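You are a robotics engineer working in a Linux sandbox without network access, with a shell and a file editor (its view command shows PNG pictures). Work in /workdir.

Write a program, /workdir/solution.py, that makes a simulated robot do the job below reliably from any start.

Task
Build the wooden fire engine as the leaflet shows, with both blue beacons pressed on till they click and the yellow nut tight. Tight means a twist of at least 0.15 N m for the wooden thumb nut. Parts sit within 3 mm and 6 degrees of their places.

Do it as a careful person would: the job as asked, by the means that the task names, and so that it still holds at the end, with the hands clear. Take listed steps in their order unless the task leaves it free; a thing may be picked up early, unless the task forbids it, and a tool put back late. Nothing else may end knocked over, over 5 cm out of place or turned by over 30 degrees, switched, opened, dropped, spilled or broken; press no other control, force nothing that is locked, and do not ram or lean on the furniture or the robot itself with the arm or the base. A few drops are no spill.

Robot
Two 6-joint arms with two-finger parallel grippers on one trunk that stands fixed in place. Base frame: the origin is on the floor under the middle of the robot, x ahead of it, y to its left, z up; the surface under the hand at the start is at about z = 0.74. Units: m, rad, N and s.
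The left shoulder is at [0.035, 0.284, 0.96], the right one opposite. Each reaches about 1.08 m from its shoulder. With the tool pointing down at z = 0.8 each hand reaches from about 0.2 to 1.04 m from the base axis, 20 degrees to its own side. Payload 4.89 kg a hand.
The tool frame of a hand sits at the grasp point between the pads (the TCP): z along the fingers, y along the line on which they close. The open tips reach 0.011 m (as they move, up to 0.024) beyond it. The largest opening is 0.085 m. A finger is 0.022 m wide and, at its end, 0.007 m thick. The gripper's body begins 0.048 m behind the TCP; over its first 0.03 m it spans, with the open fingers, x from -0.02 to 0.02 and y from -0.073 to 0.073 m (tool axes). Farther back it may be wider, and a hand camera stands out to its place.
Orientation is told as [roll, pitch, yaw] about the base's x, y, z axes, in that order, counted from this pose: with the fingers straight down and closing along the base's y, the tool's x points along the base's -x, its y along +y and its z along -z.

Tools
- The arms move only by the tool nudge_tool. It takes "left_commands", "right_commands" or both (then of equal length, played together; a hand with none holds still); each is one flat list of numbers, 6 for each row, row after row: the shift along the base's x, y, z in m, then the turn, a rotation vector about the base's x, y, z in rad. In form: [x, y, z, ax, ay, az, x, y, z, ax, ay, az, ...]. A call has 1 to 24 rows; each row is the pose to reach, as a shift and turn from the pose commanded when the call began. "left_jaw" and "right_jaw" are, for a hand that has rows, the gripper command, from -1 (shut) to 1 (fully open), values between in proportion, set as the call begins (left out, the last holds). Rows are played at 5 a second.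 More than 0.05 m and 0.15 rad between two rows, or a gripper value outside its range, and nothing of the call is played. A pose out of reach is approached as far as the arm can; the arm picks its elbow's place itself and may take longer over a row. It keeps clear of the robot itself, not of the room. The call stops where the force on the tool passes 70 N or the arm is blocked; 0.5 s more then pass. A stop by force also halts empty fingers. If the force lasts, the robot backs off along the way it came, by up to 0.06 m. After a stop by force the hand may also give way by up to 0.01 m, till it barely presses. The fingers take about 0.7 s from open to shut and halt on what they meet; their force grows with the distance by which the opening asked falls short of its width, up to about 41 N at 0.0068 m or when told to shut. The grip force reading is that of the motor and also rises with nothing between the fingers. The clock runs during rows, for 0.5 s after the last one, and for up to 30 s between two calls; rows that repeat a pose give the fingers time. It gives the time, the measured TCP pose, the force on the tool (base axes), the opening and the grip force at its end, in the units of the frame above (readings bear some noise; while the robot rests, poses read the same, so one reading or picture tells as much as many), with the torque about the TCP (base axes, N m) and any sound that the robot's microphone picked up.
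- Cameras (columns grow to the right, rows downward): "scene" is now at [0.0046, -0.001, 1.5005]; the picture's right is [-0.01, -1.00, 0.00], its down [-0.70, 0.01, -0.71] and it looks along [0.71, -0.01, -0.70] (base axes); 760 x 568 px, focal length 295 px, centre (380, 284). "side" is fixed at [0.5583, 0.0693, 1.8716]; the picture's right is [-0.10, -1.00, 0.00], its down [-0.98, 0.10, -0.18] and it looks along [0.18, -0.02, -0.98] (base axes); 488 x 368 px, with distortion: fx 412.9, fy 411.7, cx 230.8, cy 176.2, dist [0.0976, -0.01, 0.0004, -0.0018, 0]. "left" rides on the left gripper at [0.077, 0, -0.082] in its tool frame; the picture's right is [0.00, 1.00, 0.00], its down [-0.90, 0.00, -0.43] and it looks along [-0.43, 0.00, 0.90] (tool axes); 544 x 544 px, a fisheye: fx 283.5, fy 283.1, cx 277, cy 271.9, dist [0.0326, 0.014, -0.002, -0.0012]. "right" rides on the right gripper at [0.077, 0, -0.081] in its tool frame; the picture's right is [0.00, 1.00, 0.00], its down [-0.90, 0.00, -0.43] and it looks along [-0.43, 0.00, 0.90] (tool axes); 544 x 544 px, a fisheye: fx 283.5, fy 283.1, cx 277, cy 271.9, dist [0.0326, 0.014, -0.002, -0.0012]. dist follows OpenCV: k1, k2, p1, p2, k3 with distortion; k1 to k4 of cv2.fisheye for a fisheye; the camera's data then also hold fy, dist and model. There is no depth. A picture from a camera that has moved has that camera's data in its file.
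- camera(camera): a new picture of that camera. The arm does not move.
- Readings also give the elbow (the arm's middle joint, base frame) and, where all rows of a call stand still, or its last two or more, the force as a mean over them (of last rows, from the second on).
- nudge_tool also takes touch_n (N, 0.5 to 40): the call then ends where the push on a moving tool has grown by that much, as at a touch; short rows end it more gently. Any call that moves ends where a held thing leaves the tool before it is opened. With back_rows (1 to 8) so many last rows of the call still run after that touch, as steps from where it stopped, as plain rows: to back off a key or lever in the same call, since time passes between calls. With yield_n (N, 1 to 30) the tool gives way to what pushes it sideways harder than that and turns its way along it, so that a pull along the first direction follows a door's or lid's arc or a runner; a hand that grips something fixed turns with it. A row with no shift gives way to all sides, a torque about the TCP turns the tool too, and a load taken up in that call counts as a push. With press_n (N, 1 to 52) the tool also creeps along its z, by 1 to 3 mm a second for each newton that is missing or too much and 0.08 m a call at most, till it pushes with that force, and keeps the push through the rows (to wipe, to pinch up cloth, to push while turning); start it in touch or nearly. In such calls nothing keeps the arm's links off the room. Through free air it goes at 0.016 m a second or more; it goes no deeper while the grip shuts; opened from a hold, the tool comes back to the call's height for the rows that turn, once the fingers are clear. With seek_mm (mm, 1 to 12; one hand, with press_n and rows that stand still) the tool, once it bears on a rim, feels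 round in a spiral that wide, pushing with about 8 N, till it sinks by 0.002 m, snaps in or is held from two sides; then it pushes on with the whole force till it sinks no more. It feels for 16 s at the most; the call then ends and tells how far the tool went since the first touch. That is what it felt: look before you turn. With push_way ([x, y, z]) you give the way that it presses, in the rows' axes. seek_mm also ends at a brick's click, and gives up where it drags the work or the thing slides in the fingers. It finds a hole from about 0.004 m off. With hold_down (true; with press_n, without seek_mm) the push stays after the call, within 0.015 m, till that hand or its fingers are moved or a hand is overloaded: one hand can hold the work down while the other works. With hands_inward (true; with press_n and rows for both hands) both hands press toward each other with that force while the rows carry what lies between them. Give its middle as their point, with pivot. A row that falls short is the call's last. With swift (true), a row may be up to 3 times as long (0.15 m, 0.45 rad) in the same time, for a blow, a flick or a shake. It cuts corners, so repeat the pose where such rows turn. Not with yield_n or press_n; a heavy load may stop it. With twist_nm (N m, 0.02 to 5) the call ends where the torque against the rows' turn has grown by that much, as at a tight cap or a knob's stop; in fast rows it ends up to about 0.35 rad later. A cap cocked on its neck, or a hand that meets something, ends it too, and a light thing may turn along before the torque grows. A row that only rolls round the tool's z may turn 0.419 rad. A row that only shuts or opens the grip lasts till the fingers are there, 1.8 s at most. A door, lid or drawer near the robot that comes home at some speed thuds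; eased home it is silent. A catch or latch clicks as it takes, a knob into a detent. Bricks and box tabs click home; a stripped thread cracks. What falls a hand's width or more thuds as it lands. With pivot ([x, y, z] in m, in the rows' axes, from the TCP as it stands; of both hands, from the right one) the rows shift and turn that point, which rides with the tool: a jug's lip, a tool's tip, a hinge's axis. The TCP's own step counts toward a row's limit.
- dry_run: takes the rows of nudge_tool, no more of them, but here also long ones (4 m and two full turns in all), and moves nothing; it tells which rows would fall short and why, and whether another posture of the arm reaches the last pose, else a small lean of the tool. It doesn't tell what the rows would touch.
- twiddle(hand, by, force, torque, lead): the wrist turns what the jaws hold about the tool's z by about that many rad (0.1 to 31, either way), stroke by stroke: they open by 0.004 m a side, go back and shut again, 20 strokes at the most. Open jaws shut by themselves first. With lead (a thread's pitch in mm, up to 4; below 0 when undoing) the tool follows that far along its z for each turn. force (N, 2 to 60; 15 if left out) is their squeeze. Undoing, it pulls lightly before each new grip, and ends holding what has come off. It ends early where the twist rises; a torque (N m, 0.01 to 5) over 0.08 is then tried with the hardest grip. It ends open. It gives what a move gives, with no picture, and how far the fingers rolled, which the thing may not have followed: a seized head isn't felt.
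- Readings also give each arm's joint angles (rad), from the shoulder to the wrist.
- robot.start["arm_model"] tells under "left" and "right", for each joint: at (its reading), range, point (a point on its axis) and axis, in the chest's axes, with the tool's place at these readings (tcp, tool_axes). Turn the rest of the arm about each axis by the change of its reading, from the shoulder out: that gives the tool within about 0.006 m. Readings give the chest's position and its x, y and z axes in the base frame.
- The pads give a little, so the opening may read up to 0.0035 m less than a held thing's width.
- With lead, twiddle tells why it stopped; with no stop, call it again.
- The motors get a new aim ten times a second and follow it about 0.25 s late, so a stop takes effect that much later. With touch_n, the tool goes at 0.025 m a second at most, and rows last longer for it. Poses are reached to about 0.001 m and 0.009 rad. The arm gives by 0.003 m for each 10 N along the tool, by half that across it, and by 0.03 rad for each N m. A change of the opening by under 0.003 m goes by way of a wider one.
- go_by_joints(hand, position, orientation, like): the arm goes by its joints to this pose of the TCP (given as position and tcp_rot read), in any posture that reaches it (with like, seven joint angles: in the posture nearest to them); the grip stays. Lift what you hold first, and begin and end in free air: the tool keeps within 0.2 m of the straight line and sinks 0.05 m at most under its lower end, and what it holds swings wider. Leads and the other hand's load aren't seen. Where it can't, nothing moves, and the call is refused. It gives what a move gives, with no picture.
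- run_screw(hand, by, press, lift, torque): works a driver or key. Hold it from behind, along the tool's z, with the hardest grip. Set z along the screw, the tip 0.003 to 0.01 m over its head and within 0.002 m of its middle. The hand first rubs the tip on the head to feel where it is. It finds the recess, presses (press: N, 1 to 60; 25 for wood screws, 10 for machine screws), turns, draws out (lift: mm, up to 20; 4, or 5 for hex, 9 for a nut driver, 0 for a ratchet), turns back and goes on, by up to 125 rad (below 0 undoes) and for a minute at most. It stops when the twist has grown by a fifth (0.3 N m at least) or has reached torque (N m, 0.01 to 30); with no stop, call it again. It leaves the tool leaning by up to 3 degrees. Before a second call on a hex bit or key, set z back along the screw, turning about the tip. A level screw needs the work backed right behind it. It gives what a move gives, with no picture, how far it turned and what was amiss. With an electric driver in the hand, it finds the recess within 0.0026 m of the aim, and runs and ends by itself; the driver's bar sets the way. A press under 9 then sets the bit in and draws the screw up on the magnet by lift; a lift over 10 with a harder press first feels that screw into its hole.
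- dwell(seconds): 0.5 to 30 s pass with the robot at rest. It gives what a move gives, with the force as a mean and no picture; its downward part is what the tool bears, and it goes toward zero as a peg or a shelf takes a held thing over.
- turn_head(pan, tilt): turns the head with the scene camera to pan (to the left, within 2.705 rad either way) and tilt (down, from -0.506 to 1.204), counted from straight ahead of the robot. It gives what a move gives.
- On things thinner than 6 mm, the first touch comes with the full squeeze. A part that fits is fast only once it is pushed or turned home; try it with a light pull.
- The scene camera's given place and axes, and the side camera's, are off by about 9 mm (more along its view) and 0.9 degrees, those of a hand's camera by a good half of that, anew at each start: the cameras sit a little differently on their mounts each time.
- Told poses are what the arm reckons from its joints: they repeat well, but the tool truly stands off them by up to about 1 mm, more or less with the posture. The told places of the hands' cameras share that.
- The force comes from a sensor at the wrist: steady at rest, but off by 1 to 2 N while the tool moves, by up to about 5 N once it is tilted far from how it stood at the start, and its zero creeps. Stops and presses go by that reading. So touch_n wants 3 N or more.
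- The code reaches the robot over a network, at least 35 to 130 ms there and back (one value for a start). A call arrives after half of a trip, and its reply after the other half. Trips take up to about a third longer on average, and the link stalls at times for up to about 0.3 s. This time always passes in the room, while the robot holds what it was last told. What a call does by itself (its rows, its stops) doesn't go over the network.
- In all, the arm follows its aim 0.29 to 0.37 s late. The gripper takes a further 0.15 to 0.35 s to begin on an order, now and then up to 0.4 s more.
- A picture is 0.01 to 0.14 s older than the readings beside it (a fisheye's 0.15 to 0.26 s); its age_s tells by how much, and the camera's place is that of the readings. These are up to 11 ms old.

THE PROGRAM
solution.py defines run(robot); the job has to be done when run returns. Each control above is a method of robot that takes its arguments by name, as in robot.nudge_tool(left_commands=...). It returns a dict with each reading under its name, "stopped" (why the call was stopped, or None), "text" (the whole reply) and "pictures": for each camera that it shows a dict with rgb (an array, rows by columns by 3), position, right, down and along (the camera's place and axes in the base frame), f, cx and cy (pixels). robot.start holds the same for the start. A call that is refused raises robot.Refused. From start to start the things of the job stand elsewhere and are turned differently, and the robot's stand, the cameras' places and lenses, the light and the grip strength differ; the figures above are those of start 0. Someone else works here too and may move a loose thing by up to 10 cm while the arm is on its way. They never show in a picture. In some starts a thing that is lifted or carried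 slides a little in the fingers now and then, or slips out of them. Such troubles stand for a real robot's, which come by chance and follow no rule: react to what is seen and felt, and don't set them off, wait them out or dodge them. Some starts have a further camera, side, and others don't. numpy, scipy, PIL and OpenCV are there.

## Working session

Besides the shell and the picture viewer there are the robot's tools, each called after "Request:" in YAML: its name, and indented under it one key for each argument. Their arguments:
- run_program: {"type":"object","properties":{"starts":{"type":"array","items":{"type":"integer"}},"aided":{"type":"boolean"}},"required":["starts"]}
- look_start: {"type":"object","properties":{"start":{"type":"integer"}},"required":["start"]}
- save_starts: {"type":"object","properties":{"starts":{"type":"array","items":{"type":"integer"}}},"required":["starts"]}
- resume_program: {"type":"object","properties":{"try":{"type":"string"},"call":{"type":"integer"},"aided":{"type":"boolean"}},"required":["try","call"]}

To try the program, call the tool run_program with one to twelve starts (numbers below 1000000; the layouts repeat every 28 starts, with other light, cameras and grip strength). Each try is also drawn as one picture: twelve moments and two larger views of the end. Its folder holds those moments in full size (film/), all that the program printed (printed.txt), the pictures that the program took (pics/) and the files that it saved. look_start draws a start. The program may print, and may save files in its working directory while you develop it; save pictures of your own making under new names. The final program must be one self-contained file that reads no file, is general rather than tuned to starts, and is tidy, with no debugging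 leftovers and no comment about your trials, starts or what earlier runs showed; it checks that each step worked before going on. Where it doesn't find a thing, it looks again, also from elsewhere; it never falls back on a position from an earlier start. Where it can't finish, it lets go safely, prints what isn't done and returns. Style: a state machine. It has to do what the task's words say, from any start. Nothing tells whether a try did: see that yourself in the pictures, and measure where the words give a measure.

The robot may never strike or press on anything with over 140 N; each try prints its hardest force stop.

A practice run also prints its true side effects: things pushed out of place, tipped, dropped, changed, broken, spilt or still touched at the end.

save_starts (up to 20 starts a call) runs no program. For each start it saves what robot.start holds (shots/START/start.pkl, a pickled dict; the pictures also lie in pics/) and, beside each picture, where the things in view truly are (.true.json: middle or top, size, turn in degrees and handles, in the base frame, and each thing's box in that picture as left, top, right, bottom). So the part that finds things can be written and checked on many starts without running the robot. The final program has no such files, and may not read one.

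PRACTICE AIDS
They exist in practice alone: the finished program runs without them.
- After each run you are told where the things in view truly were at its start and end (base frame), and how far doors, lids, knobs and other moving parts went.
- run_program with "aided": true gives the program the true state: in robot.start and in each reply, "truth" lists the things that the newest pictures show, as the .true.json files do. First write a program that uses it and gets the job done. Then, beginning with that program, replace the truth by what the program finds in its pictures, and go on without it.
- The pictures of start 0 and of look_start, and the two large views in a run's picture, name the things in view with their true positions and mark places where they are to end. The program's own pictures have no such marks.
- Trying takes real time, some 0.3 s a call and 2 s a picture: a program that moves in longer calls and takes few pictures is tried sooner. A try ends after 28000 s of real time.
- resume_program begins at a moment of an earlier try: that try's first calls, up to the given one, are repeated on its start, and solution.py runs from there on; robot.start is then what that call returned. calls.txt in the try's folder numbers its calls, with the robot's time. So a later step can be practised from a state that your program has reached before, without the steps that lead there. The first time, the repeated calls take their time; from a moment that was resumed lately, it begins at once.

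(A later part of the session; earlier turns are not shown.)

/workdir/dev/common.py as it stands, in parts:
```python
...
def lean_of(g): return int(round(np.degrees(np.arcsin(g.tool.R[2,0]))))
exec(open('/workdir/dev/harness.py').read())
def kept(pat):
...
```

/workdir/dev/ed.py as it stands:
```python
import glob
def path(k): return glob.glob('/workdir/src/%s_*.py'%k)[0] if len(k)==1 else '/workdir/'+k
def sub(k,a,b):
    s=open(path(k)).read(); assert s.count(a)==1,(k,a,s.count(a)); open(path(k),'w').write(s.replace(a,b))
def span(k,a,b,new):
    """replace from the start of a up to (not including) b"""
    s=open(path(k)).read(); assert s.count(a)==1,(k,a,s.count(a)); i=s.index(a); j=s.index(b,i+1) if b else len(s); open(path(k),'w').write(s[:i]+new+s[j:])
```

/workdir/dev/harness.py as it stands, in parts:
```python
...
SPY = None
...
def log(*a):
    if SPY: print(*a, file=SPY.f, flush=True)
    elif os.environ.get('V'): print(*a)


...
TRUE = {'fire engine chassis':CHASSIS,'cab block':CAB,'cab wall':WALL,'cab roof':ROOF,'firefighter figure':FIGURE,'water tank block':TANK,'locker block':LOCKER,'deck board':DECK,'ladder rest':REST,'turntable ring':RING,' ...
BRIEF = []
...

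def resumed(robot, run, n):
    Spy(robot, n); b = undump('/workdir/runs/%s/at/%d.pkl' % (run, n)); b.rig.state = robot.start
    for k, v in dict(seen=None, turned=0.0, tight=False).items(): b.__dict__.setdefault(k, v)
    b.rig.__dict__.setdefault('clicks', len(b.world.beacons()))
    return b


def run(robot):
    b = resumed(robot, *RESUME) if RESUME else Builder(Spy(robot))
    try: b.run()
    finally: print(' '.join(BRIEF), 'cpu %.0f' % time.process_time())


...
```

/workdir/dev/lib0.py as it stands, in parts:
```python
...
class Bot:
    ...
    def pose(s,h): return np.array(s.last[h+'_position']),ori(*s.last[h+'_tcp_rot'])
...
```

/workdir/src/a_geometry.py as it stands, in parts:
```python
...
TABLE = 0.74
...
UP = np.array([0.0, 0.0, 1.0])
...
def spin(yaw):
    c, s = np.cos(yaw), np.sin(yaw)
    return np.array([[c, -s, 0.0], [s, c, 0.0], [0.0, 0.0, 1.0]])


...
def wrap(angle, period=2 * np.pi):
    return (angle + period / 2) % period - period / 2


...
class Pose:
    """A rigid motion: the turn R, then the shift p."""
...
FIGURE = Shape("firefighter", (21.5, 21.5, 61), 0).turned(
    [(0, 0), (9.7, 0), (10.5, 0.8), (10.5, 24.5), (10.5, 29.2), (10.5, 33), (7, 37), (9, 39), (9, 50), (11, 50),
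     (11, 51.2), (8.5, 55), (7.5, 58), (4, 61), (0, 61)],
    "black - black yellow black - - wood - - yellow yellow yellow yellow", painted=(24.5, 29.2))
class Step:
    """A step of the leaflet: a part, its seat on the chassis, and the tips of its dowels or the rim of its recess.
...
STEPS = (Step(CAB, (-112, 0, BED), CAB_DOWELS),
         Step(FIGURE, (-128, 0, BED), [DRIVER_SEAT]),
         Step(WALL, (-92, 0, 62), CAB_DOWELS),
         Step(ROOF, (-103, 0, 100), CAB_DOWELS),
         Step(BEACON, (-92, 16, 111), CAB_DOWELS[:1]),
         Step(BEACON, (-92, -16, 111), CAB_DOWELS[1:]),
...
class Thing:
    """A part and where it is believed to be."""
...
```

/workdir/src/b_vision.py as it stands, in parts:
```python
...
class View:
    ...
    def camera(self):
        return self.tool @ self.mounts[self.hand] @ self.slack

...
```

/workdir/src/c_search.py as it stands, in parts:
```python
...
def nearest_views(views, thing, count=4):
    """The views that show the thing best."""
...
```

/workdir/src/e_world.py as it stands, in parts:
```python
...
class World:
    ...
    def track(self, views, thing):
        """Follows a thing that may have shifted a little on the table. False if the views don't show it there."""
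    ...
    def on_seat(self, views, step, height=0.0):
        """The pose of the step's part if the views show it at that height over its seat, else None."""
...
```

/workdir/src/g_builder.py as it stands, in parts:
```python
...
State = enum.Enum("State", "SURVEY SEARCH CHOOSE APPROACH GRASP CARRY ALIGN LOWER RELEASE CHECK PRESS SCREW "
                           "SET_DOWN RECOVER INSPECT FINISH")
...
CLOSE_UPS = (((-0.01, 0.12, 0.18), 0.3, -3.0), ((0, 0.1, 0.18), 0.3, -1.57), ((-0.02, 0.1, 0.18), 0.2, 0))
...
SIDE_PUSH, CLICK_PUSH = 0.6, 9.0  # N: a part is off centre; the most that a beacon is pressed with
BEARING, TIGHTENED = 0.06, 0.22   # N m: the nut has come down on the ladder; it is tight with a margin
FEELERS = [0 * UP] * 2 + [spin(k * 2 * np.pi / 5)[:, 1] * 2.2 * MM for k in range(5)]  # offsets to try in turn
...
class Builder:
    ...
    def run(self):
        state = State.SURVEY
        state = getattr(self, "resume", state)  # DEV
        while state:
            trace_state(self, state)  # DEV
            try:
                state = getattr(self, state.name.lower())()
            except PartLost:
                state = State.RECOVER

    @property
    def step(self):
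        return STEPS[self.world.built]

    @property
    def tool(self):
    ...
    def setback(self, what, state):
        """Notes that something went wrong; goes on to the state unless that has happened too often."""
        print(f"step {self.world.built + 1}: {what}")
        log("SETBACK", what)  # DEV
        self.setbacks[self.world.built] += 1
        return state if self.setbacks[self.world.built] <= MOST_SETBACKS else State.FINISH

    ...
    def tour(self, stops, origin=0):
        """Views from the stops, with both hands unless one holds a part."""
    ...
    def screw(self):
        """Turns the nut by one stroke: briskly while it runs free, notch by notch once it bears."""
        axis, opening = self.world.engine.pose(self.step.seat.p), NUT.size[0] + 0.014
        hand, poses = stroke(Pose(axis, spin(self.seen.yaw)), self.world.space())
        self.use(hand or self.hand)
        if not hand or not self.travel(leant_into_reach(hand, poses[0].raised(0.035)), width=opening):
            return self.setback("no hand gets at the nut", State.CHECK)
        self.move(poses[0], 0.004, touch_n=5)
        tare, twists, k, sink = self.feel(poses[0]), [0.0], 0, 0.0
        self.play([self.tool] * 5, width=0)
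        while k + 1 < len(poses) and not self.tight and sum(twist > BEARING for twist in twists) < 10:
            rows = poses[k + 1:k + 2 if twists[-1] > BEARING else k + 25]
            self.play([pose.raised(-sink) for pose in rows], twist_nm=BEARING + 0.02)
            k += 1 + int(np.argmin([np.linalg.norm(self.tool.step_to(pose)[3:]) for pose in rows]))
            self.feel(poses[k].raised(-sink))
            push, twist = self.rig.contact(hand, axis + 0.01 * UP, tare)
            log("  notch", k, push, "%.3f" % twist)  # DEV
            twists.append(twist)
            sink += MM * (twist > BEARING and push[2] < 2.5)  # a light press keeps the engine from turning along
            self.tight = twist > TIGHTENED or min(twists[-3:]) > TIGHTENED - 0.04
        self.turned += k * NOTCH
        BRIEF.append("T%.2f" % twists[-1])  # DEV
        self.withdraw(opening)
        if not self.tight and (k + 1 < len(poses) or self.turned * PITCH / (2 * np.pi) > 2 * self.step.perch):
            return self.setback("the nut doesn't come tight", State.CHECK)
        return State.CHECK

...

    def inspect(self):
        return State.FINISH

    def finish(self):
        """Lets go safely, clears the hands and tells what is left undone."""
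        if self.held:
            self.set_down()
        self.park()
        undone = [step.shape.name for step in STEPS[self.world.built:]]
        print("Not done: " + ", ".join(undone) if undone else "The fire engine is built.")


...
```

```bash
cd /workdir; (cd dev; python -c "
from ed import *
sub('a','Step(FIGURE, (131, 0, 28)','Step(FIGURE, (131, 0, 22)')"); for s in 13 14 15; do ./lg 019_start26 $s | grep -vE '^#|^==|track|^\[' | paste -sd'|' | cut -c1-2600; echo; done
```

```text
 h 13.0 [-0.04 -0.08 -0.03] -0.00| h 11.8 [-0.06 -0.09 -0.04] -0.01| h 11.0 [0.02 -0.19 0.01] 0.03| h 9.8 [-0.05 -0.12 -0.03] 0.01| h 8.7 [-0.03 -0.07 -0.02] 0.01| h 7.8 [0.03 -0.21 0.02] 0.01| h 6.6 [-0.65 -0.47 -0.1 ] 0.05| h 6.6 [0.23 0.04 2.25] 0.02| on seat nut [-0.09 -0.02 -0.92 0.27 -0.79 -3.75] [0.8 0.69]| notch 24 [-0. -0.39 2.39] -0.031| notch 48 [-2.69 -0.68 2.83] 0.021| notch 66 [-4.02 0.35 2.93] 0.003| on seat nut [-0.47 -0.24 -0.72 -1.07 0.98 -8.39] [0.8 0.98]| notch 24 [0.31 0.07 -0.11] -0.041| notch 48 [0.23 -0.21 -1.23] -0.001| notch 60 [0.79 0.03 0.28] -0.040| on seat nut [-0.42 -0.21 -0.57 -2.17 0.34 -6.72] [0.78 0.98]| notch 24 [-2.12 -0.29 2.46] 0.011| notch 48 [-0.34 0.52 2.38] -0.020| notch 60 [-2.47 0.17 2.9 ] 0.019| on seat nut [-0.38 -0.26 -0.46 -2.02 1.91 -9.93] [0.78 0.98]| notch 24 [0.85 0.06 2.39] 0.010| notch 48 [1.27 -0.42 2.6 ] -0.020| notch 60 [0.77 0.45 2.59] -0.021| on seat nut [-0.42 -0.39 -0.39 -1.18 1.54 0.68] [0.75 0.98]| notch 24 [-0.09 -0.19 -0.17] 0.020| notch 48 [-0.04 -0.26 0.01] 0.010| notch 60 [0.58 -0.65 -0.03] -0.001| on seat nut [-0.47 -0.32 -0.49 -0.94 -1.03 8.36] [0.75 0.98]| notch 24 [0.44 0.03 2.39] -0.000| notch 48 [0.06 -0.5 4.03] -0.009| notch 60 [-0.4 -0.08 4.16] -0.029| on seat nut [-0.36 -0.21 -0.21 -0.33 0.86 7.21] [0.74 0.98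]| notch 24 [-0.02 0.03 -0.24] -0.020| notch 48 [0.48 -0.54 -0.14] 0.000| notch 60 [0.24 -0.95 0.07] 0.010| on seat nut [-0.29 -0.17 -0.47 -1.66 -1.98 9.82] [0.77 0.98]| notch 4 [-2.52 0.08 2.26] -0.038| notch 5 [-0.28 0.24 0.07] 0.050| notch 7 [-0.07 0.27 1.85] 0.090| notch 8 [-0.02 -0.28 3.73] 0.110| notch 9 [-3.07 -0.15 3.65] 0.152| notch 10 [-2.86 -0.12 1.9 ] 0.263| on seat nut [-0.33 0.18 -0.75 -4.31 -0.78 -3.46] [0.73 0.98]

JOB hose reel right seat cost 0.2 lean/cant [15. 0.] tool [0. 2.95 29.51] open 0.05 slide [0. 0. 0.] goal [0.86 -0.06 0.78]| in hand [0.7 0.7] [-0.12 0.29 -0.04 0.01 0.35 0. ] [-10.02 0.16 4.23 0.05 -206.83 0.02]| truly [0.1 0.4 0.2] -> [-0.2 0.5 0.2] tilt 0 0.2| guides [0.06 0.08 -0. ] z 0.5 [29] 0.61| in hand [0.52 0.6 ] [-0.09 0.03 -0.02 -0. 0.12 -0. ] [-8.19 -0.06 3.32 -0.07 -181.93 -0.02]| truly [-0. 0. 0.3] -> [-0. 0.1 0.3] tilt 0 0.0| guides [0.06 0.08 -0. ] z 0.5 [29 0] 0.61| entry error [-0.58 0.15 -0.22 -0.47 -0. 1.36]| h 32.8 [0.06 -0.05 -0.01] 0.00| h 31.6 [-0.09 -0.06 -0.01] 0.00| h 30.6 [-0.04 -0.13 -0.03] 0.00| h 30.6 [0. -0. -0.] -0.00| h 29.0 [-0.03 -0.02 0.21] -0.01| h 27.9 [-0.05 -0.07 0.4 ] -0.00| h 26.9 [-0.07 -0. -0. ] -0.01| h 2.3 [-0.05 -0.22 0.86] 0.00| h 1.3 [0.02 -0.18 0.75] -0.01| h 0.1 [0.08 -0.05 -0.01] -0.01| h 0.0 [0.32 0.21 2.32] -0.00| on seat hose reel [0.42 0.23 -0.29 -1.45 0.32 0.02] [0.81 0.96]

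JOB firefighter left seat cost 1.0 lean/cant [20. 0.] tool [0. 2.5 54.69] open 0.037500000000000006 slide [0. 0. 0.] goal [0.86 -0.09 0.77]| in hand [0.56 0.36] [0.23 0.22 0.08 0.03 1.03 0.01] [-13.19 -0.07 4.62 -0.13 -269.78 -0.07]| truly [-0. -2. -0.1] -> [0.2 -1.8 -0.1] tilt 0 0.1| guides [0.01 -0.1 0.01] z -0.1 [58] 0.81| in hand [0.55 0.63] [0.04 0.15 0.01 0.03 1.15 0.01] [1.25 -0.01 -0.74 0.33 15.37 0.12]| truly [0.3 -1.6 -0.2] -> [0.4 -1.6 -0.2] tilt 0 0.4| guides [0.02 -0.07 0.01] z -0.1 [58 14] 0.83| entry error [0.41 0.22 0.37 2.37 3.58 -1.9 ]| h 9.5 [0.02 0. 0. ] 0.01| h 8.2 [0.05 0.04 -0.01] 0.00| h 7.7 [0.02 0.04 -0.01] 0.01| h 6.3 [-0.01 -0.01 0. ] -0.02| h 5.4 [0.06 0.06 -0.01] 0.01| h 2.3 [0.08 -0.09 0.03] -0.01| h 1.3 [0.08 -0.08 0.03] 0.02| h 0.3 [-0.04 0.03 -0.01] 0.00| h -0.7 [-0.04 0.05 -0.02] -0.01| h -1.6 [-0.03 -0.08 0.02] 0.01| h -2.7 [-0.03 0.03 -0.01] -0.02| h -5.9 [-0.51 0.19 3.38] 0.01| on seat firefighter [0.07 -0.52 -2.06 19.36 7.12 0.04] [0.74 0.98]
```

View /workdir/runs/019_start26/film.png

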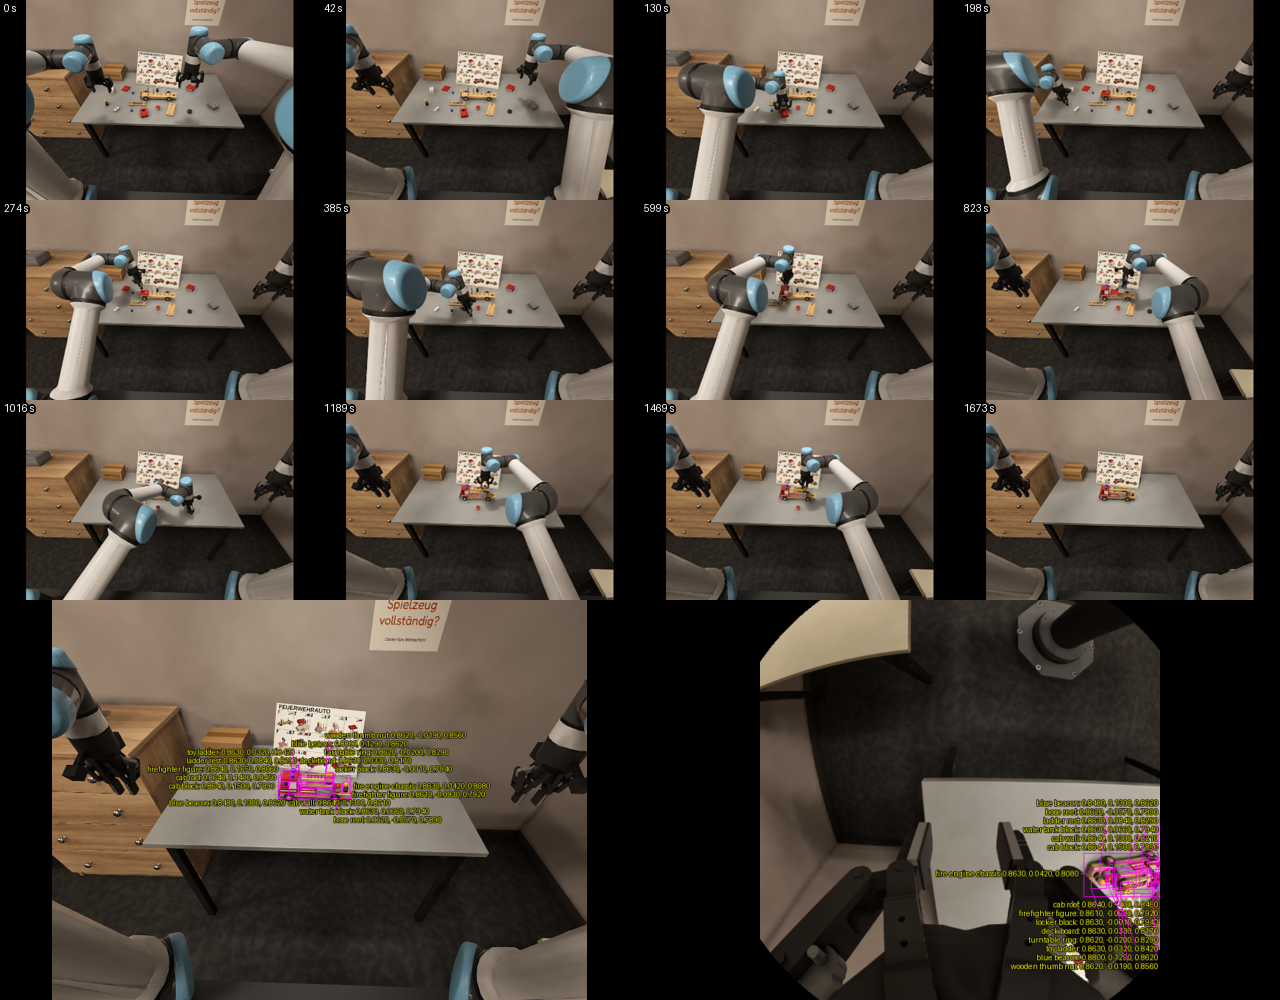

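```bash
cd /workdir/dev; export OMP_NUM_THREADS=1; python - <<'E'
from ed import *
sub('g','self.tight = twist > TIGHTENED or min(twists[-3:]) > TIGHTENED - 0.04','self.tight = min(twists[-2:]) > TIGHTENED')
sub('g','0.06, 0.22   #','0.06, 0.2    #')
sub('g','''                state = State.RECOVER

''','''                state = State.RECOVER
            except Exception as error:
                log(__import__("traceback").format_exc())  # DEV
                onward = State.SEARCH if self.world.engine else State.SURVEY
                state = None if state is State.FINISH else self.setback(f"{state.name} failed: {error!r}", onward)

''')
sub('g','''    def inspect(self):
        return State.FINISH
''','''    def inspect(self):
        """Looks the finished engine over from both sides."""
        world = self.world
        views = self.tour(CLOSE_UPS, world.engine.pose.p + 0.02 * UP)
        world.track(views, world.engine)
        for step in STEPS:
            part = Thing(step.shape, world.engine.pose @ step.seat)
            if not world.on_seat(nearest_views(views, part), step):
                print(f"The last look doesn't bear out that the {step.shape.name} is in place.")
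        return State.FINISH
''')
sub('dev/harness.py','''    try: b.run()
''','''    try:
        b.run()
        if SPY.truth: verdict(SPY.camera(camera='scene')['truth'])
''')
sub('dev/harness.py','''def resumed(''','''def verdict(T):
    cab, deck = [[np.array(x['centre']) for x in T if x['name'] == n] for n in ('cab block', 'hose reel')]
    ch = [x for x in T if 'chassis' in x['name']][0]
    P = Pose([*ch['centre'][:2], TABLE], spin(np.radians(ch['yaw']))) @ Pose([.0035, 0, 0]); worst = []
    for st in STEPS:
        m = Thing(st.shape, P @ st.seat).middle
        c = min([(np.linalg.norm(x['centre'] - m) * 1000, x['tilt'], abs(np.degrees(wrap(np.radians(x['yaw'] - ch['yaw']), 2 * np.pi / st.shape.turns))) if st.shape.turns in (1, 2) else 0) for x in T if TRUE.get(x['name']) is st.shape], default=(-1, 0, 0))
        worst.append(c)
    BRIEF.append('VERDICT mm,tilt,yaw %s unseen %d' % (np.max(worst, 0).round(1), sum(c[0] < 0 for c in worst)))


def resumed(''')
E
cd ..; ./mk
```

```text
(no output)
```

Request:
run_program:
  starts: [112,113,114,116,117,118,119,120,121,122,123,124]
  aided: true

```text
start 112: the program ran to its end; ended at 1589 s after 672 calls; force stops 0; side effects: none; picture: runs/020_start112/film.png
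truly, at the start (base frame, m): fire engine chassis middle [0.826, -0.006, 0.808], turned -92.0 degrees; cab block middle [0.798, 0.219, 0.753], turned 16.0 degrees; cab wall middle [0.992, -0.001, 0.759], turned 22.0 degrees; cab roof middle [0.943, 0.345, 0.745], turned 60.0 degrees; firefighter figure middle [0.907, 0.238, 0.77], turned -180.0 degrees; firefighter figure middle [0.616, -0.288, 0.77], turned -145.0 degrees; water tank block middle [0.88, -0.224, 0.758], turned 104.0 degrees; locker block middle [0.709, -0.073, 0.758], turned 101.0 degrees; deck board middle [0.893, -0.378, 0.745], turned 119.0 degrees; ladder rest middle [0.662, 0.087, 0.747], turned 54.0 degrees; turntable ring middle [0.794, -0.234, 0.747], turned 156.0 degrees; toy ladder middle [0.748, 0.062, 0.746], turned -107.0 degrees; hose reel middle [0.688, -0.207, 0.753], turned -169.0 degrees; blue beacon middle [0.762, 0.339, 0.75], turned 82.0 degrees; blue beacon middle [0.678, 0.369, 0.75], turned -94.0 degrees; wooden thumb nut middle [0.688, 0.282, 0.748], turned 163.0 degrees
truly, at the end (base frame, m): fire engine chassis middle [0.828, 0.03, 0.808], turned -92.0 degrees; cab block middle [0.832, 0.138, 0.789], turned -92.0 degrees; cab wall middle [0.831, 0.117, 0.821], turned 87.0 degrees; cab roof middle [0.831, 0.127, 0.845], turned -92.0 degrees; firefighter figure middle [0.824, -0.106, 0.792], turned -167.0 degrees; firefighter figure middle [0.832, 0.153, 0.806], turned -146.0 degrees; water tank block middle [0.829, 0.054, 0.794], turned 89.0 degrees; locker block middle [0.827, -0.014, 0.794], turned 89.0 degrees; deck board middle [0.828, 0.021, 0.817], turned 88.0 degrees; ladder rest middle [0.83, 0.072, 0.829], turned 88.0 degrees; turntable ring middle [0.825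, -0.032, 0.829], turned 155.0 degrees; toy ladder middle [0.828, 0.02, 0.842], turned -92.0 degrees; hose reel middle [0.825, -0.07, 0.789], turned -170.0 degrees; blue beacon middle [0.815, 0.118, 0.862], turned 80.0 degrees; blue beacon middle [0.847, 0.117, 0.862], turned -96.0 degrees; wooden thumb nut middle [0.826, -0.032, 0.856], turned 125.0 degrees
The last look doesn't bear out that the cab block is in place.
The last look doesn't bear out that the firefighter is in place.
The last look doesn't bear out that the cab wall is in place.
The last look doesn't bear out that the cab roof is in place.
The last look doesn't bear out that the beacon is in place.
The last look doesn't bear out that the beacon is in place.
The last look doesn't bear out that the water tank is in place.
The last look doesn't bear out that the locker is in place.
The last look doesn't bear out that the deck board is in place.
The last look doesn't bear out that the ladder rest is in place.
The last look doesn't bear out that the turntable ring is in place.
The last look doesn't bear out that the ladder is in place.
The last look doesn't bear out that the nut is in place.
The last look doesn't bear out that the hose reel is in place.
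The last look doesn't bear out that the firefighter is in place.
The fire engine is built.
1:0 2:0 >wall 3:0 4:0 5:-0 6:0 7:0 8:0 9:0 10:-0 11:-0 >ladder 12:0 13:7 T-0.02 T0.02 T0.03 T0.03 T-0.01 T0.02 T0.01 T0.32 14:0 15:0 VERDICT mm,tilt,yaw [2.5 0.  1. ] unseen 0 cpu 144

start 113: the program ran to its end; ended at 1670 s after 694 calls; force stops 0; side effects: none; picture: runs/020_start113/film.png
truly, at the start (base frame, m): fire engine chassis middle [0.865, 0.08, 0.808], turned -90.0 degrees; cab block middle [0.808, 0.303, 0.753], turned -116.0 degrees; cab wall middle [0.696, 0.362, 0.759], turned -107.0 degrees; cab roof middle [0.815, 0.083, 0.745], turned 72.0 degrees; firefighter figure middle [0.694, 0.256, 0.77], turned 108.0 degrees; firefighter figure middle [0.965, -0.052, 0.77], turned 16.0 degrees; water tank block middle [0.939, -0.152, 0.758], turned 41.0 degrees; locker block middle [0.685, -0.128, 0.758], turned 7.0 degrees; deck board middle [0.67, -0.279, 0.745], turned 113.0 degrees; ladder rest middle [1.035, 0.462, 0.747], turned -178.0 degrees; turntable ring middle [0.93, -0.256, 0.747], turned -145.0 degrees; toy ladder middle [0.679, -0.023, 0.746], turned 13.0 degrees; hose reel middle [0.71, 0.167, 0.753], turned -1.0 degrees; blue beacon middle [0.778, 0.545, 0.75], turned -26.0 degrees; blue beacon middle [0.938, 0.245, 0.75], turned 145.0 degrees; wooden thumb nut middle [0.88, 0.487, 0.748], turned 21.0 degrees
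truly, at the end (base frame, m): fire engine chassis middle [0.863, 0.204, 0.808], turned -92.0 degrees; cab block middle [0.867, 0.311, 0.789], turned -92.0 degrees; cab wall middle [0.866, 0.291, 0.821], turned -92.0 degrees; cab roof middle [0.866, 0.302, 0.845], turned -92.0 degrees; firefighter figure middle [0.867, 0.327, 0.806], turned 106.0 degrees; firefighter figure middle [0.859, 0.07, 0.792], turned 75.0 degrees; water tank block middle [0.864, 0.229, 0.794], turned 88.0 degrees; locker block middle [0.863, 0.161, 0.794], turned 89.0 degrees; deck board middle [0.863, 0.195, 0.817], turned 88.0 degrees; ladder rest middle [0.865, 0.246, 0.829], turned 88.0 degrees; turntable ring middle [0.862, 0.143, 0.829], turned -142.0 degrees; toy ladder middle [0.863, 0.194, 0.842], turned 88.0 degrees; hose reel middle [0.861, 0.104, 0.789], turned -2.0 degrees; blue beacon middle [0.882, 0.291, 0.862], turned -12.0 degrees; blue beacon middle [0.85, 0.292, 0.862], turned 56.0 degrees; wooden thumb nut middle [0.862, 0.143, 0.856], turned -60.0 degrees
step 10: the ladder rest isn't where it was
step 13: the engine isn't where it was
The last look doesn't bear out that the turntable ring is in place.
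The fire engine is built.
1:-0 2:0 3:0 >roof 4:-0 5:0 6:0 7:0 8:0 9:0 slid[-1  2  1][-1  2  1]/0 10:-0 11:-0 12:0 slid[1 0 0][1 0 0]/10 slid[0 0 0][0 0 0]/10 slid[-1 -1  0][-1 -1  0]/10 slid[0 0 0][0 0 0]/10 13:7 T0.02 T0.02 T0.02 T-0.02 T0.04 T-0.00 T0.03 T0.33 14:-0 15:0 VERDICT mm,tilt,yaw [1.6 0.  1. ] unseen 0 cpu 128

start 114: the program ran to its end; ended at 1096 s after 465 calls; force stops 0; side effects: none; picture: runs/020_start114/film.png
truly, at the start (base frame, m): fire engine chassis middle [0.865, -0.12, 0.808], turned -90.0 degrees; cab block middle [0.898, 0.098, 0.753], turned -48.0 degrees; cab wall middle [0.737, -0.057, 0.759], turned 167.0 degrees; cab roof middle [0.838, 0.249, 0.745], turned 93.0 degrees; firefighter figure middle [0.732, 0.098, 0.77], turned 45.0 degrees; firefighter figure middle [0.655, 0.003, 0.77], turned 18.0 degrees; water tank block middle [0.709, -0.181, 0.758], turned -58.0 degrees; locker block middle [0.978, -0.251, 0.758], turned 73.0 degrees; deck board middle [0.882, -0.391, 0.745], turned -123.0 degrees; ladder rest middle [0.653, 0.114, 0.747], turned -13.0 degrees; turntable ring middle [0.692, -0.263, 0.747], turned 94.0 degrees; toy ladder middle [0.969, -0.115, 0.746], turned 114.0 degrees; hose reel middle [0.69, -0.486, 0.753], turned -164.0 degrees; blue beacon middle [0.991, 0.211, 0.75], turned 28.0 degrees; blue beacon middle [0.976, 0.098, 0.75], turned 46.0 degrees; wooden thumb nut middle [0.795, 0.326, 0.748], turned -19.0 degrees
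truly, at the end (base frame, m): fire engine chassis middle [0.865, -0.119, 0.808], turned -90.0 degrees; cab block middle [0.866, -0.012, 0.789], turned -90.0 degrees; cab wall middle [0.866, -0.032, 0.821], turned 90.0 degrees; cab roof middle [0.866, -0.021, 0.845], turned -90.0 degrees; firefighter figure middle [0.866, 0.003, 0.806], turned 45.0 degrees; firefighter figure middle [0.655, 0.003, 0.77], turned 18.0 degrees; water tank block middle [0.865, -0.095, 0.794], turned -91.0 degrees; locker block middle [0.865, -0.163, 0.794], turned 90.0 degrees; deck board middle [0.865, -0.128, 0.817], turned -90.0 degrees; ladder rest middle [0.866, -0.077, 0.829], turned -90.0 degrees; turntable ring middle [0.865, -0.181, 0.829], turned 93.0 degrees; toy ladder middle [0.969, -0.115, 0.746], turned 114.0 degrees; hose reel middle [0.69, -0.486, 0.753], turned -164.0 degrees; blue beacon middle [0.882, -0.032, 0.862], turned 15.0 degrees; blue beacon middle [0.85, -0.032, 0.862], turned 74.0 degrees; wooden thumb nut middle [0.795, 0.326, 0.748], turned -19.0 degrees
step 12: no hand gets at the ladder
step 12: no hand gets at the ladder
step 12: no hand gets at the ladder
step 12: no hand gets at the ladder
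step 12: no hand gets at the ladder
step 12: no hand gets at the ladder
step 12: no hand gets at the ladder
step 12: no hand gets at the ladder
step 12: no hand gets at the ladder
Not done: ladder, nut, hose reel, firefighter
1:0 2:-0 3:-0 4:0 5:0 6:1 7:0 8:1 9:0 10:-0 11:-0 VERDICT mm,tilt,yaw [522.2   0.   24. ] unseen 0 cpu 122

start 116: the program ran to its end; ended at 2217 s after 944 calls; force stops 0; side effects: none; picture: runs/020_start116/film.png
truly, at the start (base frame, m): fire engine chassis middle [0.871, 0.044, 0.808], turned -90.0 degrees; cab block middle [0.665, 0.019, 0.753], turned 61.0 degrees; cab wall middle [0.825, 0.239, 0.759], turned -58.0 degrees; cab roof middle [0.694, 0.431, 0.745], turned -19.0 degrees; firefighter figure middle [0.925, 0.509, 0.77], turned -135.0 degrees; firefighter figure middle [0.958, -0.121, 0.77], turned 154.0 degrees; water tank block middle [0.74, -0.292, 0.758], turned 111.0 degrees; locker block middle [0.755, -0.079, 0.758], turned 12.0 degrees; deck board middle [0.898, -0.365, 0.745], turned 75.0 degrees; ladder rest middle [1.031, 0.344, 0.747], turned -106.0 degrees; turntable ring middle [0.959, -0.003, 0.747], turned 111.0 degrees; toy ladder middle [0.79, 0.066, 0.746], turned -137.0 degrees; hose reel middle [0.828, -0.221, 0.753], turned 160.0 degrees; blue beacon middle [0.765, 0.308, 0.75], turned 71.0 degrees; blue beacon middle [0.72, 0.361, 0.75], turned 164.0 degrees; wooden thumb nut middle [0.734, 0.189, 0.748], turned -101.0 degrees
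truly, at the end (base frame, m): fire engine chassis middle [0.873, 0.063, 0.808], turned -89.0 degrees; cab block middle [0.871, 0.17, 0.789], turned -89.0 degrees; cab wall middle [0.872, 0.15, 0.821], turned -89.0 degrees; cab roof middle [0.871, 0.161, 0.845], turned -89.0 degrees; firefighter figure middle [0.871, 0.185, 0.806], turned -134.0 degrees; firefighter figure middle [0.876, -0.071, 0.792], turned -160.0 degrees; water tank block middle [0.873, 0.087, 0.794], turned 91.0 degrees; locker block middle [0.875, 0.019, 0.794], turned -89.0 degrees; deck board middle [0.874, 0.053, 0.817], turned 91.0 degrees; ladder rest middle [0.873, 0.105, 0.829], turned -88.0 degrees; turntable ring middle [0.875, 0.001, 0.829], turned 114.0 degrees; toy ladder middle [0.874, 0.053, 0.842], turned 92.0 degrees; hose reel middle [0.875, -0.036, 0.789], turned 159.0 degrees; blue beacon middle [0.887, 0.151, 0.862], turned 71.0 degrees; blue beacon middle [0.855, 0.15, 0.862], turned 165.0 degrees; wooden thumb nut middle [0.875, 0.001, 0.856], turned -115.0 degrees
The last look doesn't bear out that the turntable ring is in place.
The fire engine is built.
1:0 2:0 3:-0 4:0 5:-0 6:0 7:0 8:0 9:0 >rest 10:-0 >ring 11:-0 12:-0 13:7 T0.00 T0.00 T0.03 T0.03 T0.06 T0.04 T-0.03 T0.02 T0.05 T0.04 T0.01 T0.03 T0.05 T0.02 T0.03 T0.05 T0.04 T-0.00 T-0.00 T0.02 T0.02 T0.04 T0.08 T0.05 T0.04 T0.02 T0.07 T0.06 T0.07 T0.04 T-0.01 T0.04 T0.06 T0.09 T0.03 T0.04 T0.45 14:0 15:0 VERDICT mm,tilt,yaw [2.5 0.  1. ] unseen 0 cpu 140

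start 117: the simulator could not run this start; take another

start 118: the program ran to its end; ended at 1682 s after 700 calls; force stops 0; side effects: none; picture: runs/020_start118/film.png
truly, at the start (base frame, m): fire engine chassis middle [0.865, -0.12, 0.808], turned -90.0 degrees; cab block middle [1.014, 0.155, 0.753], turned 116.0 degrees; cab wall middle [0.745, 0.078, 0.759], turned 3.0 degrees; cab roof middle [0.704, 0.179, 0.745], turned -36.0 degrees; firefighter figure middle [0.998, 0.067, 0.77], turned 152.0 degrees; firefighter figure middle [0.802, -0.013, 0.77], turned 69.0 degrees; water tank block middle [0.644, -0.54, 0.758], turned 144.0 degrees; locker block middle [0.934, -0.34, 0.758], turned -54.0 degrees; deck board middle [0.928, -0.539, 0.745], turned -69.0 degrees; ladder rest middle [0.803, 0.219, 0.747], turned -26.0 degrees; turntable ring middle [0.776, -0.477, 0.747], turned -135.0 degrees; toy ladder middle [0.729, -0.186, 0.746], turned 64.0 degrees; hose reel middle [0.81, -0.409, 0.753], turned 74.0 degrees; blue beacon middle [0.715, 0.012, 0.75], turned 95.0 degrees; blue beacon middle [0.731, -0.082, 0.75], turned 38.0 degrees; wooden thumb nut middle [0.958, 0.255, 0.748], turned 165.0 degrees
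truly, at the end (base frame, m): fire engine chassis middle [0.868, -0.113, 0.808], turned -89.0 degrees; cab block middle [0.865, -0.005, 0.789], turned -88.0 degrees; cab wall middle [0.866, -0.025, 0.821], turned 91.0 degrees; cab roof middle [0.865, -0.015, 0.845], turned -89.0 degrees; firefighter figure middle [0.871, -0.247, 0.792], turned 108.0 degrees; firefighter figure middle [0.865, 0.011, 0.806], turned -19.0 degrees; water tank block middle [0.868, -0.088, 0.794], turned 92.0 degrees; locker block middle [0.87, -0.156, 0.794], turned -88.0 degrees; deck board middle [0.869, -0.123, 0.817], turned -88.0 degrees; ladder rest middle [0.867, -0.07, 0.829], turned 92.0 degrees; turntable ring middle [0.87, -0.175, 0.829], turned -133.0 degrees; toy ladder middle [0.869, -0.122, 0.842], turned 92.0 degrees; hose reel middle [0.871, -0.212, 0.789], turned 69.0 degrees; blue beacon middle [0.882, -0.025, 0.862], turned 98.0 degrees; blue beacon middle [0.85, -0.026, 0.862], turned 54.0 degrees; wooden thumb nut middle [0.87, -0.174, 0.856], turned 131.0 degrees
step 10: the ladder rest isn't where it was
The last look doesn't bear out that the turntable ring is in place.
The fire engine is built.
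>block 1:-0 2:1 slid[ 0  1 -3][ 0  0 -3]/1 slid[ 0 -1 -3][ 0 -1 -2]/1 3:2 4:0 5:0 6:-0 7:-0 8:0 slid[ 0 -1 -5][ 0 -1 -1]/2 9:1 10:-0 11:-0 12:-0 13:7 T0.03 T0.01 T-0.02 T0.03 T0.04 T-0.02 T-0.01 T0.21 14:-0 >firefighter 15:-0 VERDICT mm,tilt,yaw [2. 0. 1.] unseen 0 cpu 142

start 119: the program ran to its end; ended at 1734 s after 892 calls; force stops 1, the hardest at 70 N; side effects: none; picture: runs/020_start119/film.png
truly, at the start (base frame, m): fire engine chassis middle [0.865, 0.03, 0.808], turned -90.0 degrees; cab block middle [0.674, 0.341, 0.753], turned -125.0 degrees; cab wall middle [0.691, 0.196, 0.759], turned 92.0 degrees; cab roof middle [0.857, 0.454, 0.745], turned -59.0 degrees; firefighter figure middle [0.934, 0.182, 0.77], turned 45.0 degrees; firefighter figure middle [0.76, -0.095, 0.77], turned 37.0 degrees; water tank block middle [0.676, 0.038, 0.758], turned 65.0 degrees; locker block middle [0.866, -0.177, 0.758], turned 95.0 degrees; deck board middle [0.72, -0.297, 0.745], turned 123.0 degrees; ladder rest middle [0.834, 0.33, 0.747], turned 99.0 degrees; turntable ring middle [0.689, -0.056, 0.747], turned -8.0 degrees; toy ladder middle [0.764, 0.032, 0.746], turned -85.0 degrees; hose reel middle [0.837, -0.287, 0.753], turned 117.0 degrees; blue beacon middle [0.763, 0.168, 0.75], turned -167.0 degrees; blue beacon middle [1.034, 0.483, 0.75], turned 28.0 degrees; wooden thumb nut middle [0.94, 0.045, 0.748], turned 1.0 degrees
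truly, at the end (base frame, m): fire engine chassis middle [0.865, -0.062, 0.819], turned -90.0 degrees; cab block middle [0.865, 0.043, 0.789], turned -90.0 degrees; cab wall middle [0.668, 0.223, 0.759], turned 90.0 degrees; cab roof middle [0.857, 0.454, 0.745], turned -59.0 degrees; firefighter figure middle [0.858, 0.154, 0.751], turned 13.0 degrees; firefighter figure middle [0.865, 0.062, 0.804], turned 45.0 degrees; water tank block middle [0.676, 0.038, 0.758], turned 65.0 degrees; locker block middle [0.866, -0.187, 0.758], turned 90.0 degrees; deck board middle [0.72, -0.297, 0.745], turned 123.0 degrees; ladder rest middle [0.834, 0.33, 0.747], turned 99.0 degrees; turntable ring middle [0.689, -0.056, 0.747], turned -8.0 degrees; toy ladder middle [0.764, 0.032, 0.746], turned -85.0 degrees; hose reel middle [0.837, -0.287, 0.753], turned 117.0 degrees; blue beacon middle [0.763, 0.168, 0.75], turned -167.0 degrees; blue beacon middle [1.034, 0.483, 0.75], turned 28.0 degrees; wooden thumb nut middle [0.94, 0.045, 0.748], turned 1.0 degrees
step 2: the firefighter isn't on its seat
step 2: the firefighter isn't on its seat
step 3: the cab wall won't go on
step 3: the cab wall won't go on
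step 3: the cab wall won't go on
step 3: the cab wall won't go on
step 3: the cab wall won't go on
step 3: the cab wall won't go on
step 3: the cab wall won't go on
step 3: the cab wall won't go on
step 3: the cab wall slipped out of the fingers
Not done: cab wall, cab roof, beacon, beacon, water tank, locker, deck board, ladder rest, turntable ring, ladder, nut, hose reel, firefighter
1:-0 slid[ 0  0 -4][-2 -9  5]/2 slid[-2 -8  7][ -4 -15   7]/16 2:2 missing['firefighter'] missing['firefighter'] slid[ 0 -1  1][ 0 -1  1]/11 2:-8 >firefighter 2:3 3:60 3:60 3:61 3:60 3:61 3:60 3:61 3:60 3:60 3:60 3:60 3:60 3:61 3:61 3:61 3:61 3:61 3:60 3:60 3:61 3:61 3:61 3:61 3:61 3:60 3:60 3:61 3:60 3:61 3:61 3:61 3:60 3:60 3:61 3:61 3:60 3:60 3:60 3:60 3:60 3:61 3:61 3:60 3:60 3:60 3:60 3:60 3:61 3:61 slid[ 0  0 -2][ 0  1 -2]/0 slid[ 0  1 -3][ 0  1 -2]/0 3:63 slid[ 1  1 -2][ 1  1 -2]/1 slid[ 0  1 -2][ 0  1 -2]/0 3:63 slid[ 0  1 -2][ 0  1 -2]/0 3:63 slid[ 0  1 -2][ 0  1 -2]/1 3:62 slid[ 0  1 -2][ 0  1 -2]/1 3:62 3:62 3:62 VERDICT mm,tilt,yaw [428.5   6.   33. ] unseen 0 cpu 180

start 120: the program ran to its end; ended at 1476 s after 636 calls; force stops 0; side effects: none; picture: runs/020_start120/film.png
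truly, at the start (base frame, m): fire engine chassis middle [0.865, 0.08, 0.808], turned -90.0 degrees; cab block middle [0.72, 0.32, 0.753], turned -93.0 degrees; cab wall middle [0.832, 0.546, 0.759], turned -152.0 degrees; cab roof middle [0.925, 0.486, 0.745], turned 106.0 degrees; firefighter figure middle [0.791, 0.295, 0.77], turned -114.0 degrees; firefighter figure middle [0.658, -0.213, 0.77], turned 129.0 degrees; water tank block middle [0.957, 0.097, 0.758], turned 67.0 degrees; locker block middle [0.957, -0.355, 0.758], turned 124.0 degrees; deck board middle [0.994, -0.221, 0.745], turned 4.0 degrees; ladder rest middle [0.802, 0.054, 0.747], turned -129.0 degrees; turntable ring middle [0.739, -0.271, 0.747], turned -140.0 degrees; toy ladder middle [0.707, -0.071, 0.746], turned 21.0 degrees; hose reel middle [0.874, -0.211, 0.753], turned 101.0 degrees; blue beacon middle [0.702, 0.068, 0.75], turned 167.0 degrees; blue beacon middle [0.645, 0.206, 0.75], turned 150.0 degrees; wooden thumb nut middle [0.796, 0.36, 0.748], turned -64.0 degrees
truly, at the end (base frame, m): fire engine chassis middle [0.865, 0.079, 0.808], turned -90.0 degrees; cab block middle [0.864, 0.187, 0.789], turned -90.0 degrees; cab wall middle [0.865, 0.166, 0.821], turned -90.0 degrees; cab roof middle [0.865, 0.177, 0.845], turned -90.0 degrees; firefighter figure middle [0.791, 0.295, 0.77], turned -114.0 degrees; firefighter figure middle [0.865, 0.202, 0.806], turned 130.0 degrees; water tank block middle [0.865, 0.104, 0.794], turned 90.0 degrees; locker block middle [0.865, 0.035, 0.794], turned -90.0 degrees; deck board middle [0.865, 0.069, 0.817], turned 90.0 degrees; ladder rest middle [0.865, 0.122, 0.829], turned -90.0 degrees; turntable ring middle [0.739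, -0.271, 0.747], turned -140.0 degrees; toy ladder middle [0.707, -0.071, 0.746], turned 21.0 degrees; hose reel middle [0.874, -0.211, 0.753], turned 101.0 degrees; blue beacon middle [0.849, 0.167, 0.862], turned 165.0 degrees; blue beacon middle [0.881, 0.167, 0.862], turned 151.0 degrees; wooden thumb nut middle [0.796, 0.36, 0.748], turned -64.0 degrees
step 10: the ladder rest isn't on its seat
step 10: the ladder rest isn't to be seen
step 10: the ladder rest isn't to be seen
step 10: the ladder rest isn't to be seen
step 10: the ladder rest isn't to be seen
step 10: the ladder rest isn't to be seen
step 10: the ladder rest isn't to be seen
step 10: the ladder rest isn't to be seen
step 10: no hand gets at the ladder rest
Not done: ladder rest, turntable ring, ladder, nut, hose reel, firefighter
1:0 2:-0 3:0 4:-0 5:1 6:0 7:-0 8:0 9:0 >rest 10:0 missing['ladder rest'] missing['ladder rest'] missing['ladder rest'] missing['ladder rest'] missing['ladder rest'] missing['ladder rest'] missing['ladder rest'] missing['ladder rest'] VERDICT mm,tilt,yaw [365.3   0.   69. ] unseen 0 cpu 161

start 121: the simulator could not run this start; take another

start 122: the program ran to its end; ended at 1576 s after 679 calls; force stops 0; side effects: none; picture: runs/020_start122/film.png
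truly, at the start (base frame, m): fire engine chassis middle [0.865, -0.12, 0.808], turned -90.0 degrees; cab block middle [0.919, 0.17, 0.753], turned 109.0 degrees; cab wall middle [0.797, 0.158, 0.759], turned -133.0 degrees; cab roof middle [0.948, 0.358, 0.745], turned 92.0 degrees; firefighter figure middle [0.693, 0.125, 0.77], turned 158.0 degrees; firefighter figure middle [0.744, -0.424, 0.77], turned -26.0 degrees; water tank block middle [0.911, -0.381, 0.758], turned 140.0 degrees; locker block middle [0.913, -0.58, 0.758], turned -44.0 degrees; deck board middle [0.711, -0.347, 0.745], turned -173.0 degrees; ladder rest middle [0.651, -0.269, 0.747], turned -55.0 degrees; turntable ring middle [0.769, -0.527, 0.747], turned 135.0 degrees; toy ladder middle [0.707, -0.119, 0.746], turned -79.0 degrees; hose reel middle [0.955, -0.155, 0.753], turned -17.0 degrees; blue beacon middle [0.788, 0.252, 0.75], turned -106.0 degrees; blue beacon middle [0.776, -0.021, 0.75], turned 162.0 degrees; wooden thumb nut middle [0.714, 0.241, 0.748], turned 160.0 degrees
truly, at the end (base frame, m): fire engine chassis middle [0.865, -0.119, 0.808], turned -90.0 degrees; cab block middle [0.865, -0.011, 0.789], turned -90.0 degrees; cab wall middle [0.865, -0.031, 0.821], turned -90.0 degrees; cab roof middle [0.865, -0.02, 0.845], turned -90.0 degrees; firefighter figure middle [0.865, 0.004, 0.806], turned 158.0 degrees; firefighter figure middle [0.744, -0.424, 0.77], turned -26.0 degrees; water tank block middle [0.865, -0.094, 0.794], turned 90.0 degrees; locker block middle [0.865, -0.162, 0.794], turned -90.0 degrees; deck board middle [0.865, -0.128, 0.817], turned -90.0 degrees; ladder rest middle [0.865, -0.075, 0.829], turned -90.0 degrees; turntable ring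 middle [0.769, -0.527, 0.747], turned 135.0 degrees; toy ladder middle [0.707, -0.119, 0.746], turned -79.0 degrees; hose reel middle [0.955, -0.155, 0.753], turned -17.0 degrees; blue beacon middle [0.849, -0.031, 0.862], turned -126.0 degrees; blue beacon middle [0.881, -0.031, 0.862], turned 161.0 degrees; wooden thumb nut middle [0.714, 0.241, 0.748], turned 160.0 degrees
step 6: the beacon slipped out of the fingers
step 7: no proper hold on the water tank
step 10: the ladder rest isn't on its seat
step 10: the ladder rest isn't to be seen
step 10: the ladder rest isn't to be seen
step 10: the ladder rest isn't to be seen
step 10: the ladder rest isn't to be seen
step 10: the ladder rest isn't to be seen
step 10: the ladder rest isn't to be seen
step 10: the ladder rest isn't to be seen
step 10: the ladder rest isn't to be seen
Not done: ladder rest, turntable ring, ladder, nut, hose reel, firefighter
1:0 2:0 slid[-1  0 -4][-1  0 -1]/0 3:0 4:0 5:0 >beacon >beacon 6:0 7:0 8:0 9:0 10:-0 missing['ladder rest'] missing['ladder rest'] missing['ladder rest'] missing['ladder rest'] missing['ladder rest'] missing['ladder rest'] missing['ladder rest'] missing['ladder rest'] missing['ladder rest'] VERDICT mm,tilt,yaw [460.2   0.   11. ] unseen 0 cpu 169

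start 123: the simulator could not run this start; take another

start 124: the program ran to its end; ended at 1526 s after 649 calls; force stops 0; side effects: none; picture: runs/020_start124/film.png
truly, at the start (base frame, m): fire engine chassis middle [0.865, -0.02, 0.808], turned -90.0 degrees; cab block middle [0.731, 0.151, 0.753], turned 133.0 degrees; cab wall middle [0.672, 0.271, 0.759], turned -46.0 degrees; cab roof middle [0.927, 0.203, 0.745], turned 44.0 degrees; firefighter figure middle [1.055, 0.299, 0.77], turned -29.0 degrees; firefighter figure middle [0.873, -0.387, 0.77], turned -142.0 degrees; water tank block middle [0.742, -0.41, 0.758], turned 76.0 degrees; locker block middle [0.719, -0.175, 0.758], turned -56.0 degrees; deck board middle [1.077, -0.342, 0.745], turned 49.0 degrees; ladder rest middle [0.821, 0.325, 0.747], turned 99.0 degrees; turntable ring middle [0.851, -0.2, 0.747], turned -87.0 degrees; toy ladder middle [0.75, -0.022, 0.746], turned 34.0 degrees; hose reel middle [0.798, -0.121, 0.753], turned 69.0 degrees; blue beacon middle [0.668, 0.076, 0.75], turned 122.0 degrees; blue beacon middle [0.634, 0.379, 0.75], turned -156.0 degrees; wooden thumb nut middle [0.988, -0.005, 0.748], turned -155.0 degrees
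truly, at the end (base frame, m): fire engine chassis middle [0.865, -0.011, 0.808], turned -90.0 degrees; cab block middle [0.865, 0.097, 0.789], turned -90.0 degrees; cab wall middle [0.865, 0.077, 0.821], turned -90.0 degrees; cab roof middle [0.864, 0.087, 0.845], turned -90.0 degrees; firefighter figure middle [0.865, 0.113, 0.806], turned -60.0 degrees; firefighter figure middle [0.865, -0.145, 0.792], turned -111.0 degrees; water tank block middle [0.864, 0.014, 0.794], turned 90.0 degrees; locker block middle [0.865, -0.054, 0.794], turned -90.0 degrees; deck board middle [0.865, -0.021, 0.817], turned 90.0 degrees; ladder rest middle [0.865, 0.032, 0.829], turned 90.0 degrees; turntable ring middle [0.865, -0.072, 0.829], turned -86.0 degrees; toy ladder middle [0.865, -0.02, 0.842], turned -90.0 degrees; hose reel middle [0.865, -0.11, 0.789], turned 129.0 degrees; blue beacon middle [0.849, 0.077, 0.862], turned 121.0 degrees; blue beacon middle [0.881, 0.077, 0.862], turned -157.0 degrees; wooden thumb nut middle [0.865, -0.072, 0.856], turned -171.0 degrees
The last look doesn't bear out that the ladder rest is in place.
The last look doesn't bear out that the turntable ring is in place.
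The fire engine is built.
slid[ 1  1 -3][ 1  0 -1]/1 1:4 2:-0 3:0 4:0 5:0 6:0 7:-0 8:2 9:-0 10:-1 11:-0 12:0 13:7 T-0.04 T-0.00 T0.04 T0.03 T0.01 T0.00 T-0.05 T0.27 14:-0 15:-0 VERDICT mm,tilt,yaw [1.9 0.  0. ] unseen 0 cpu 113
```

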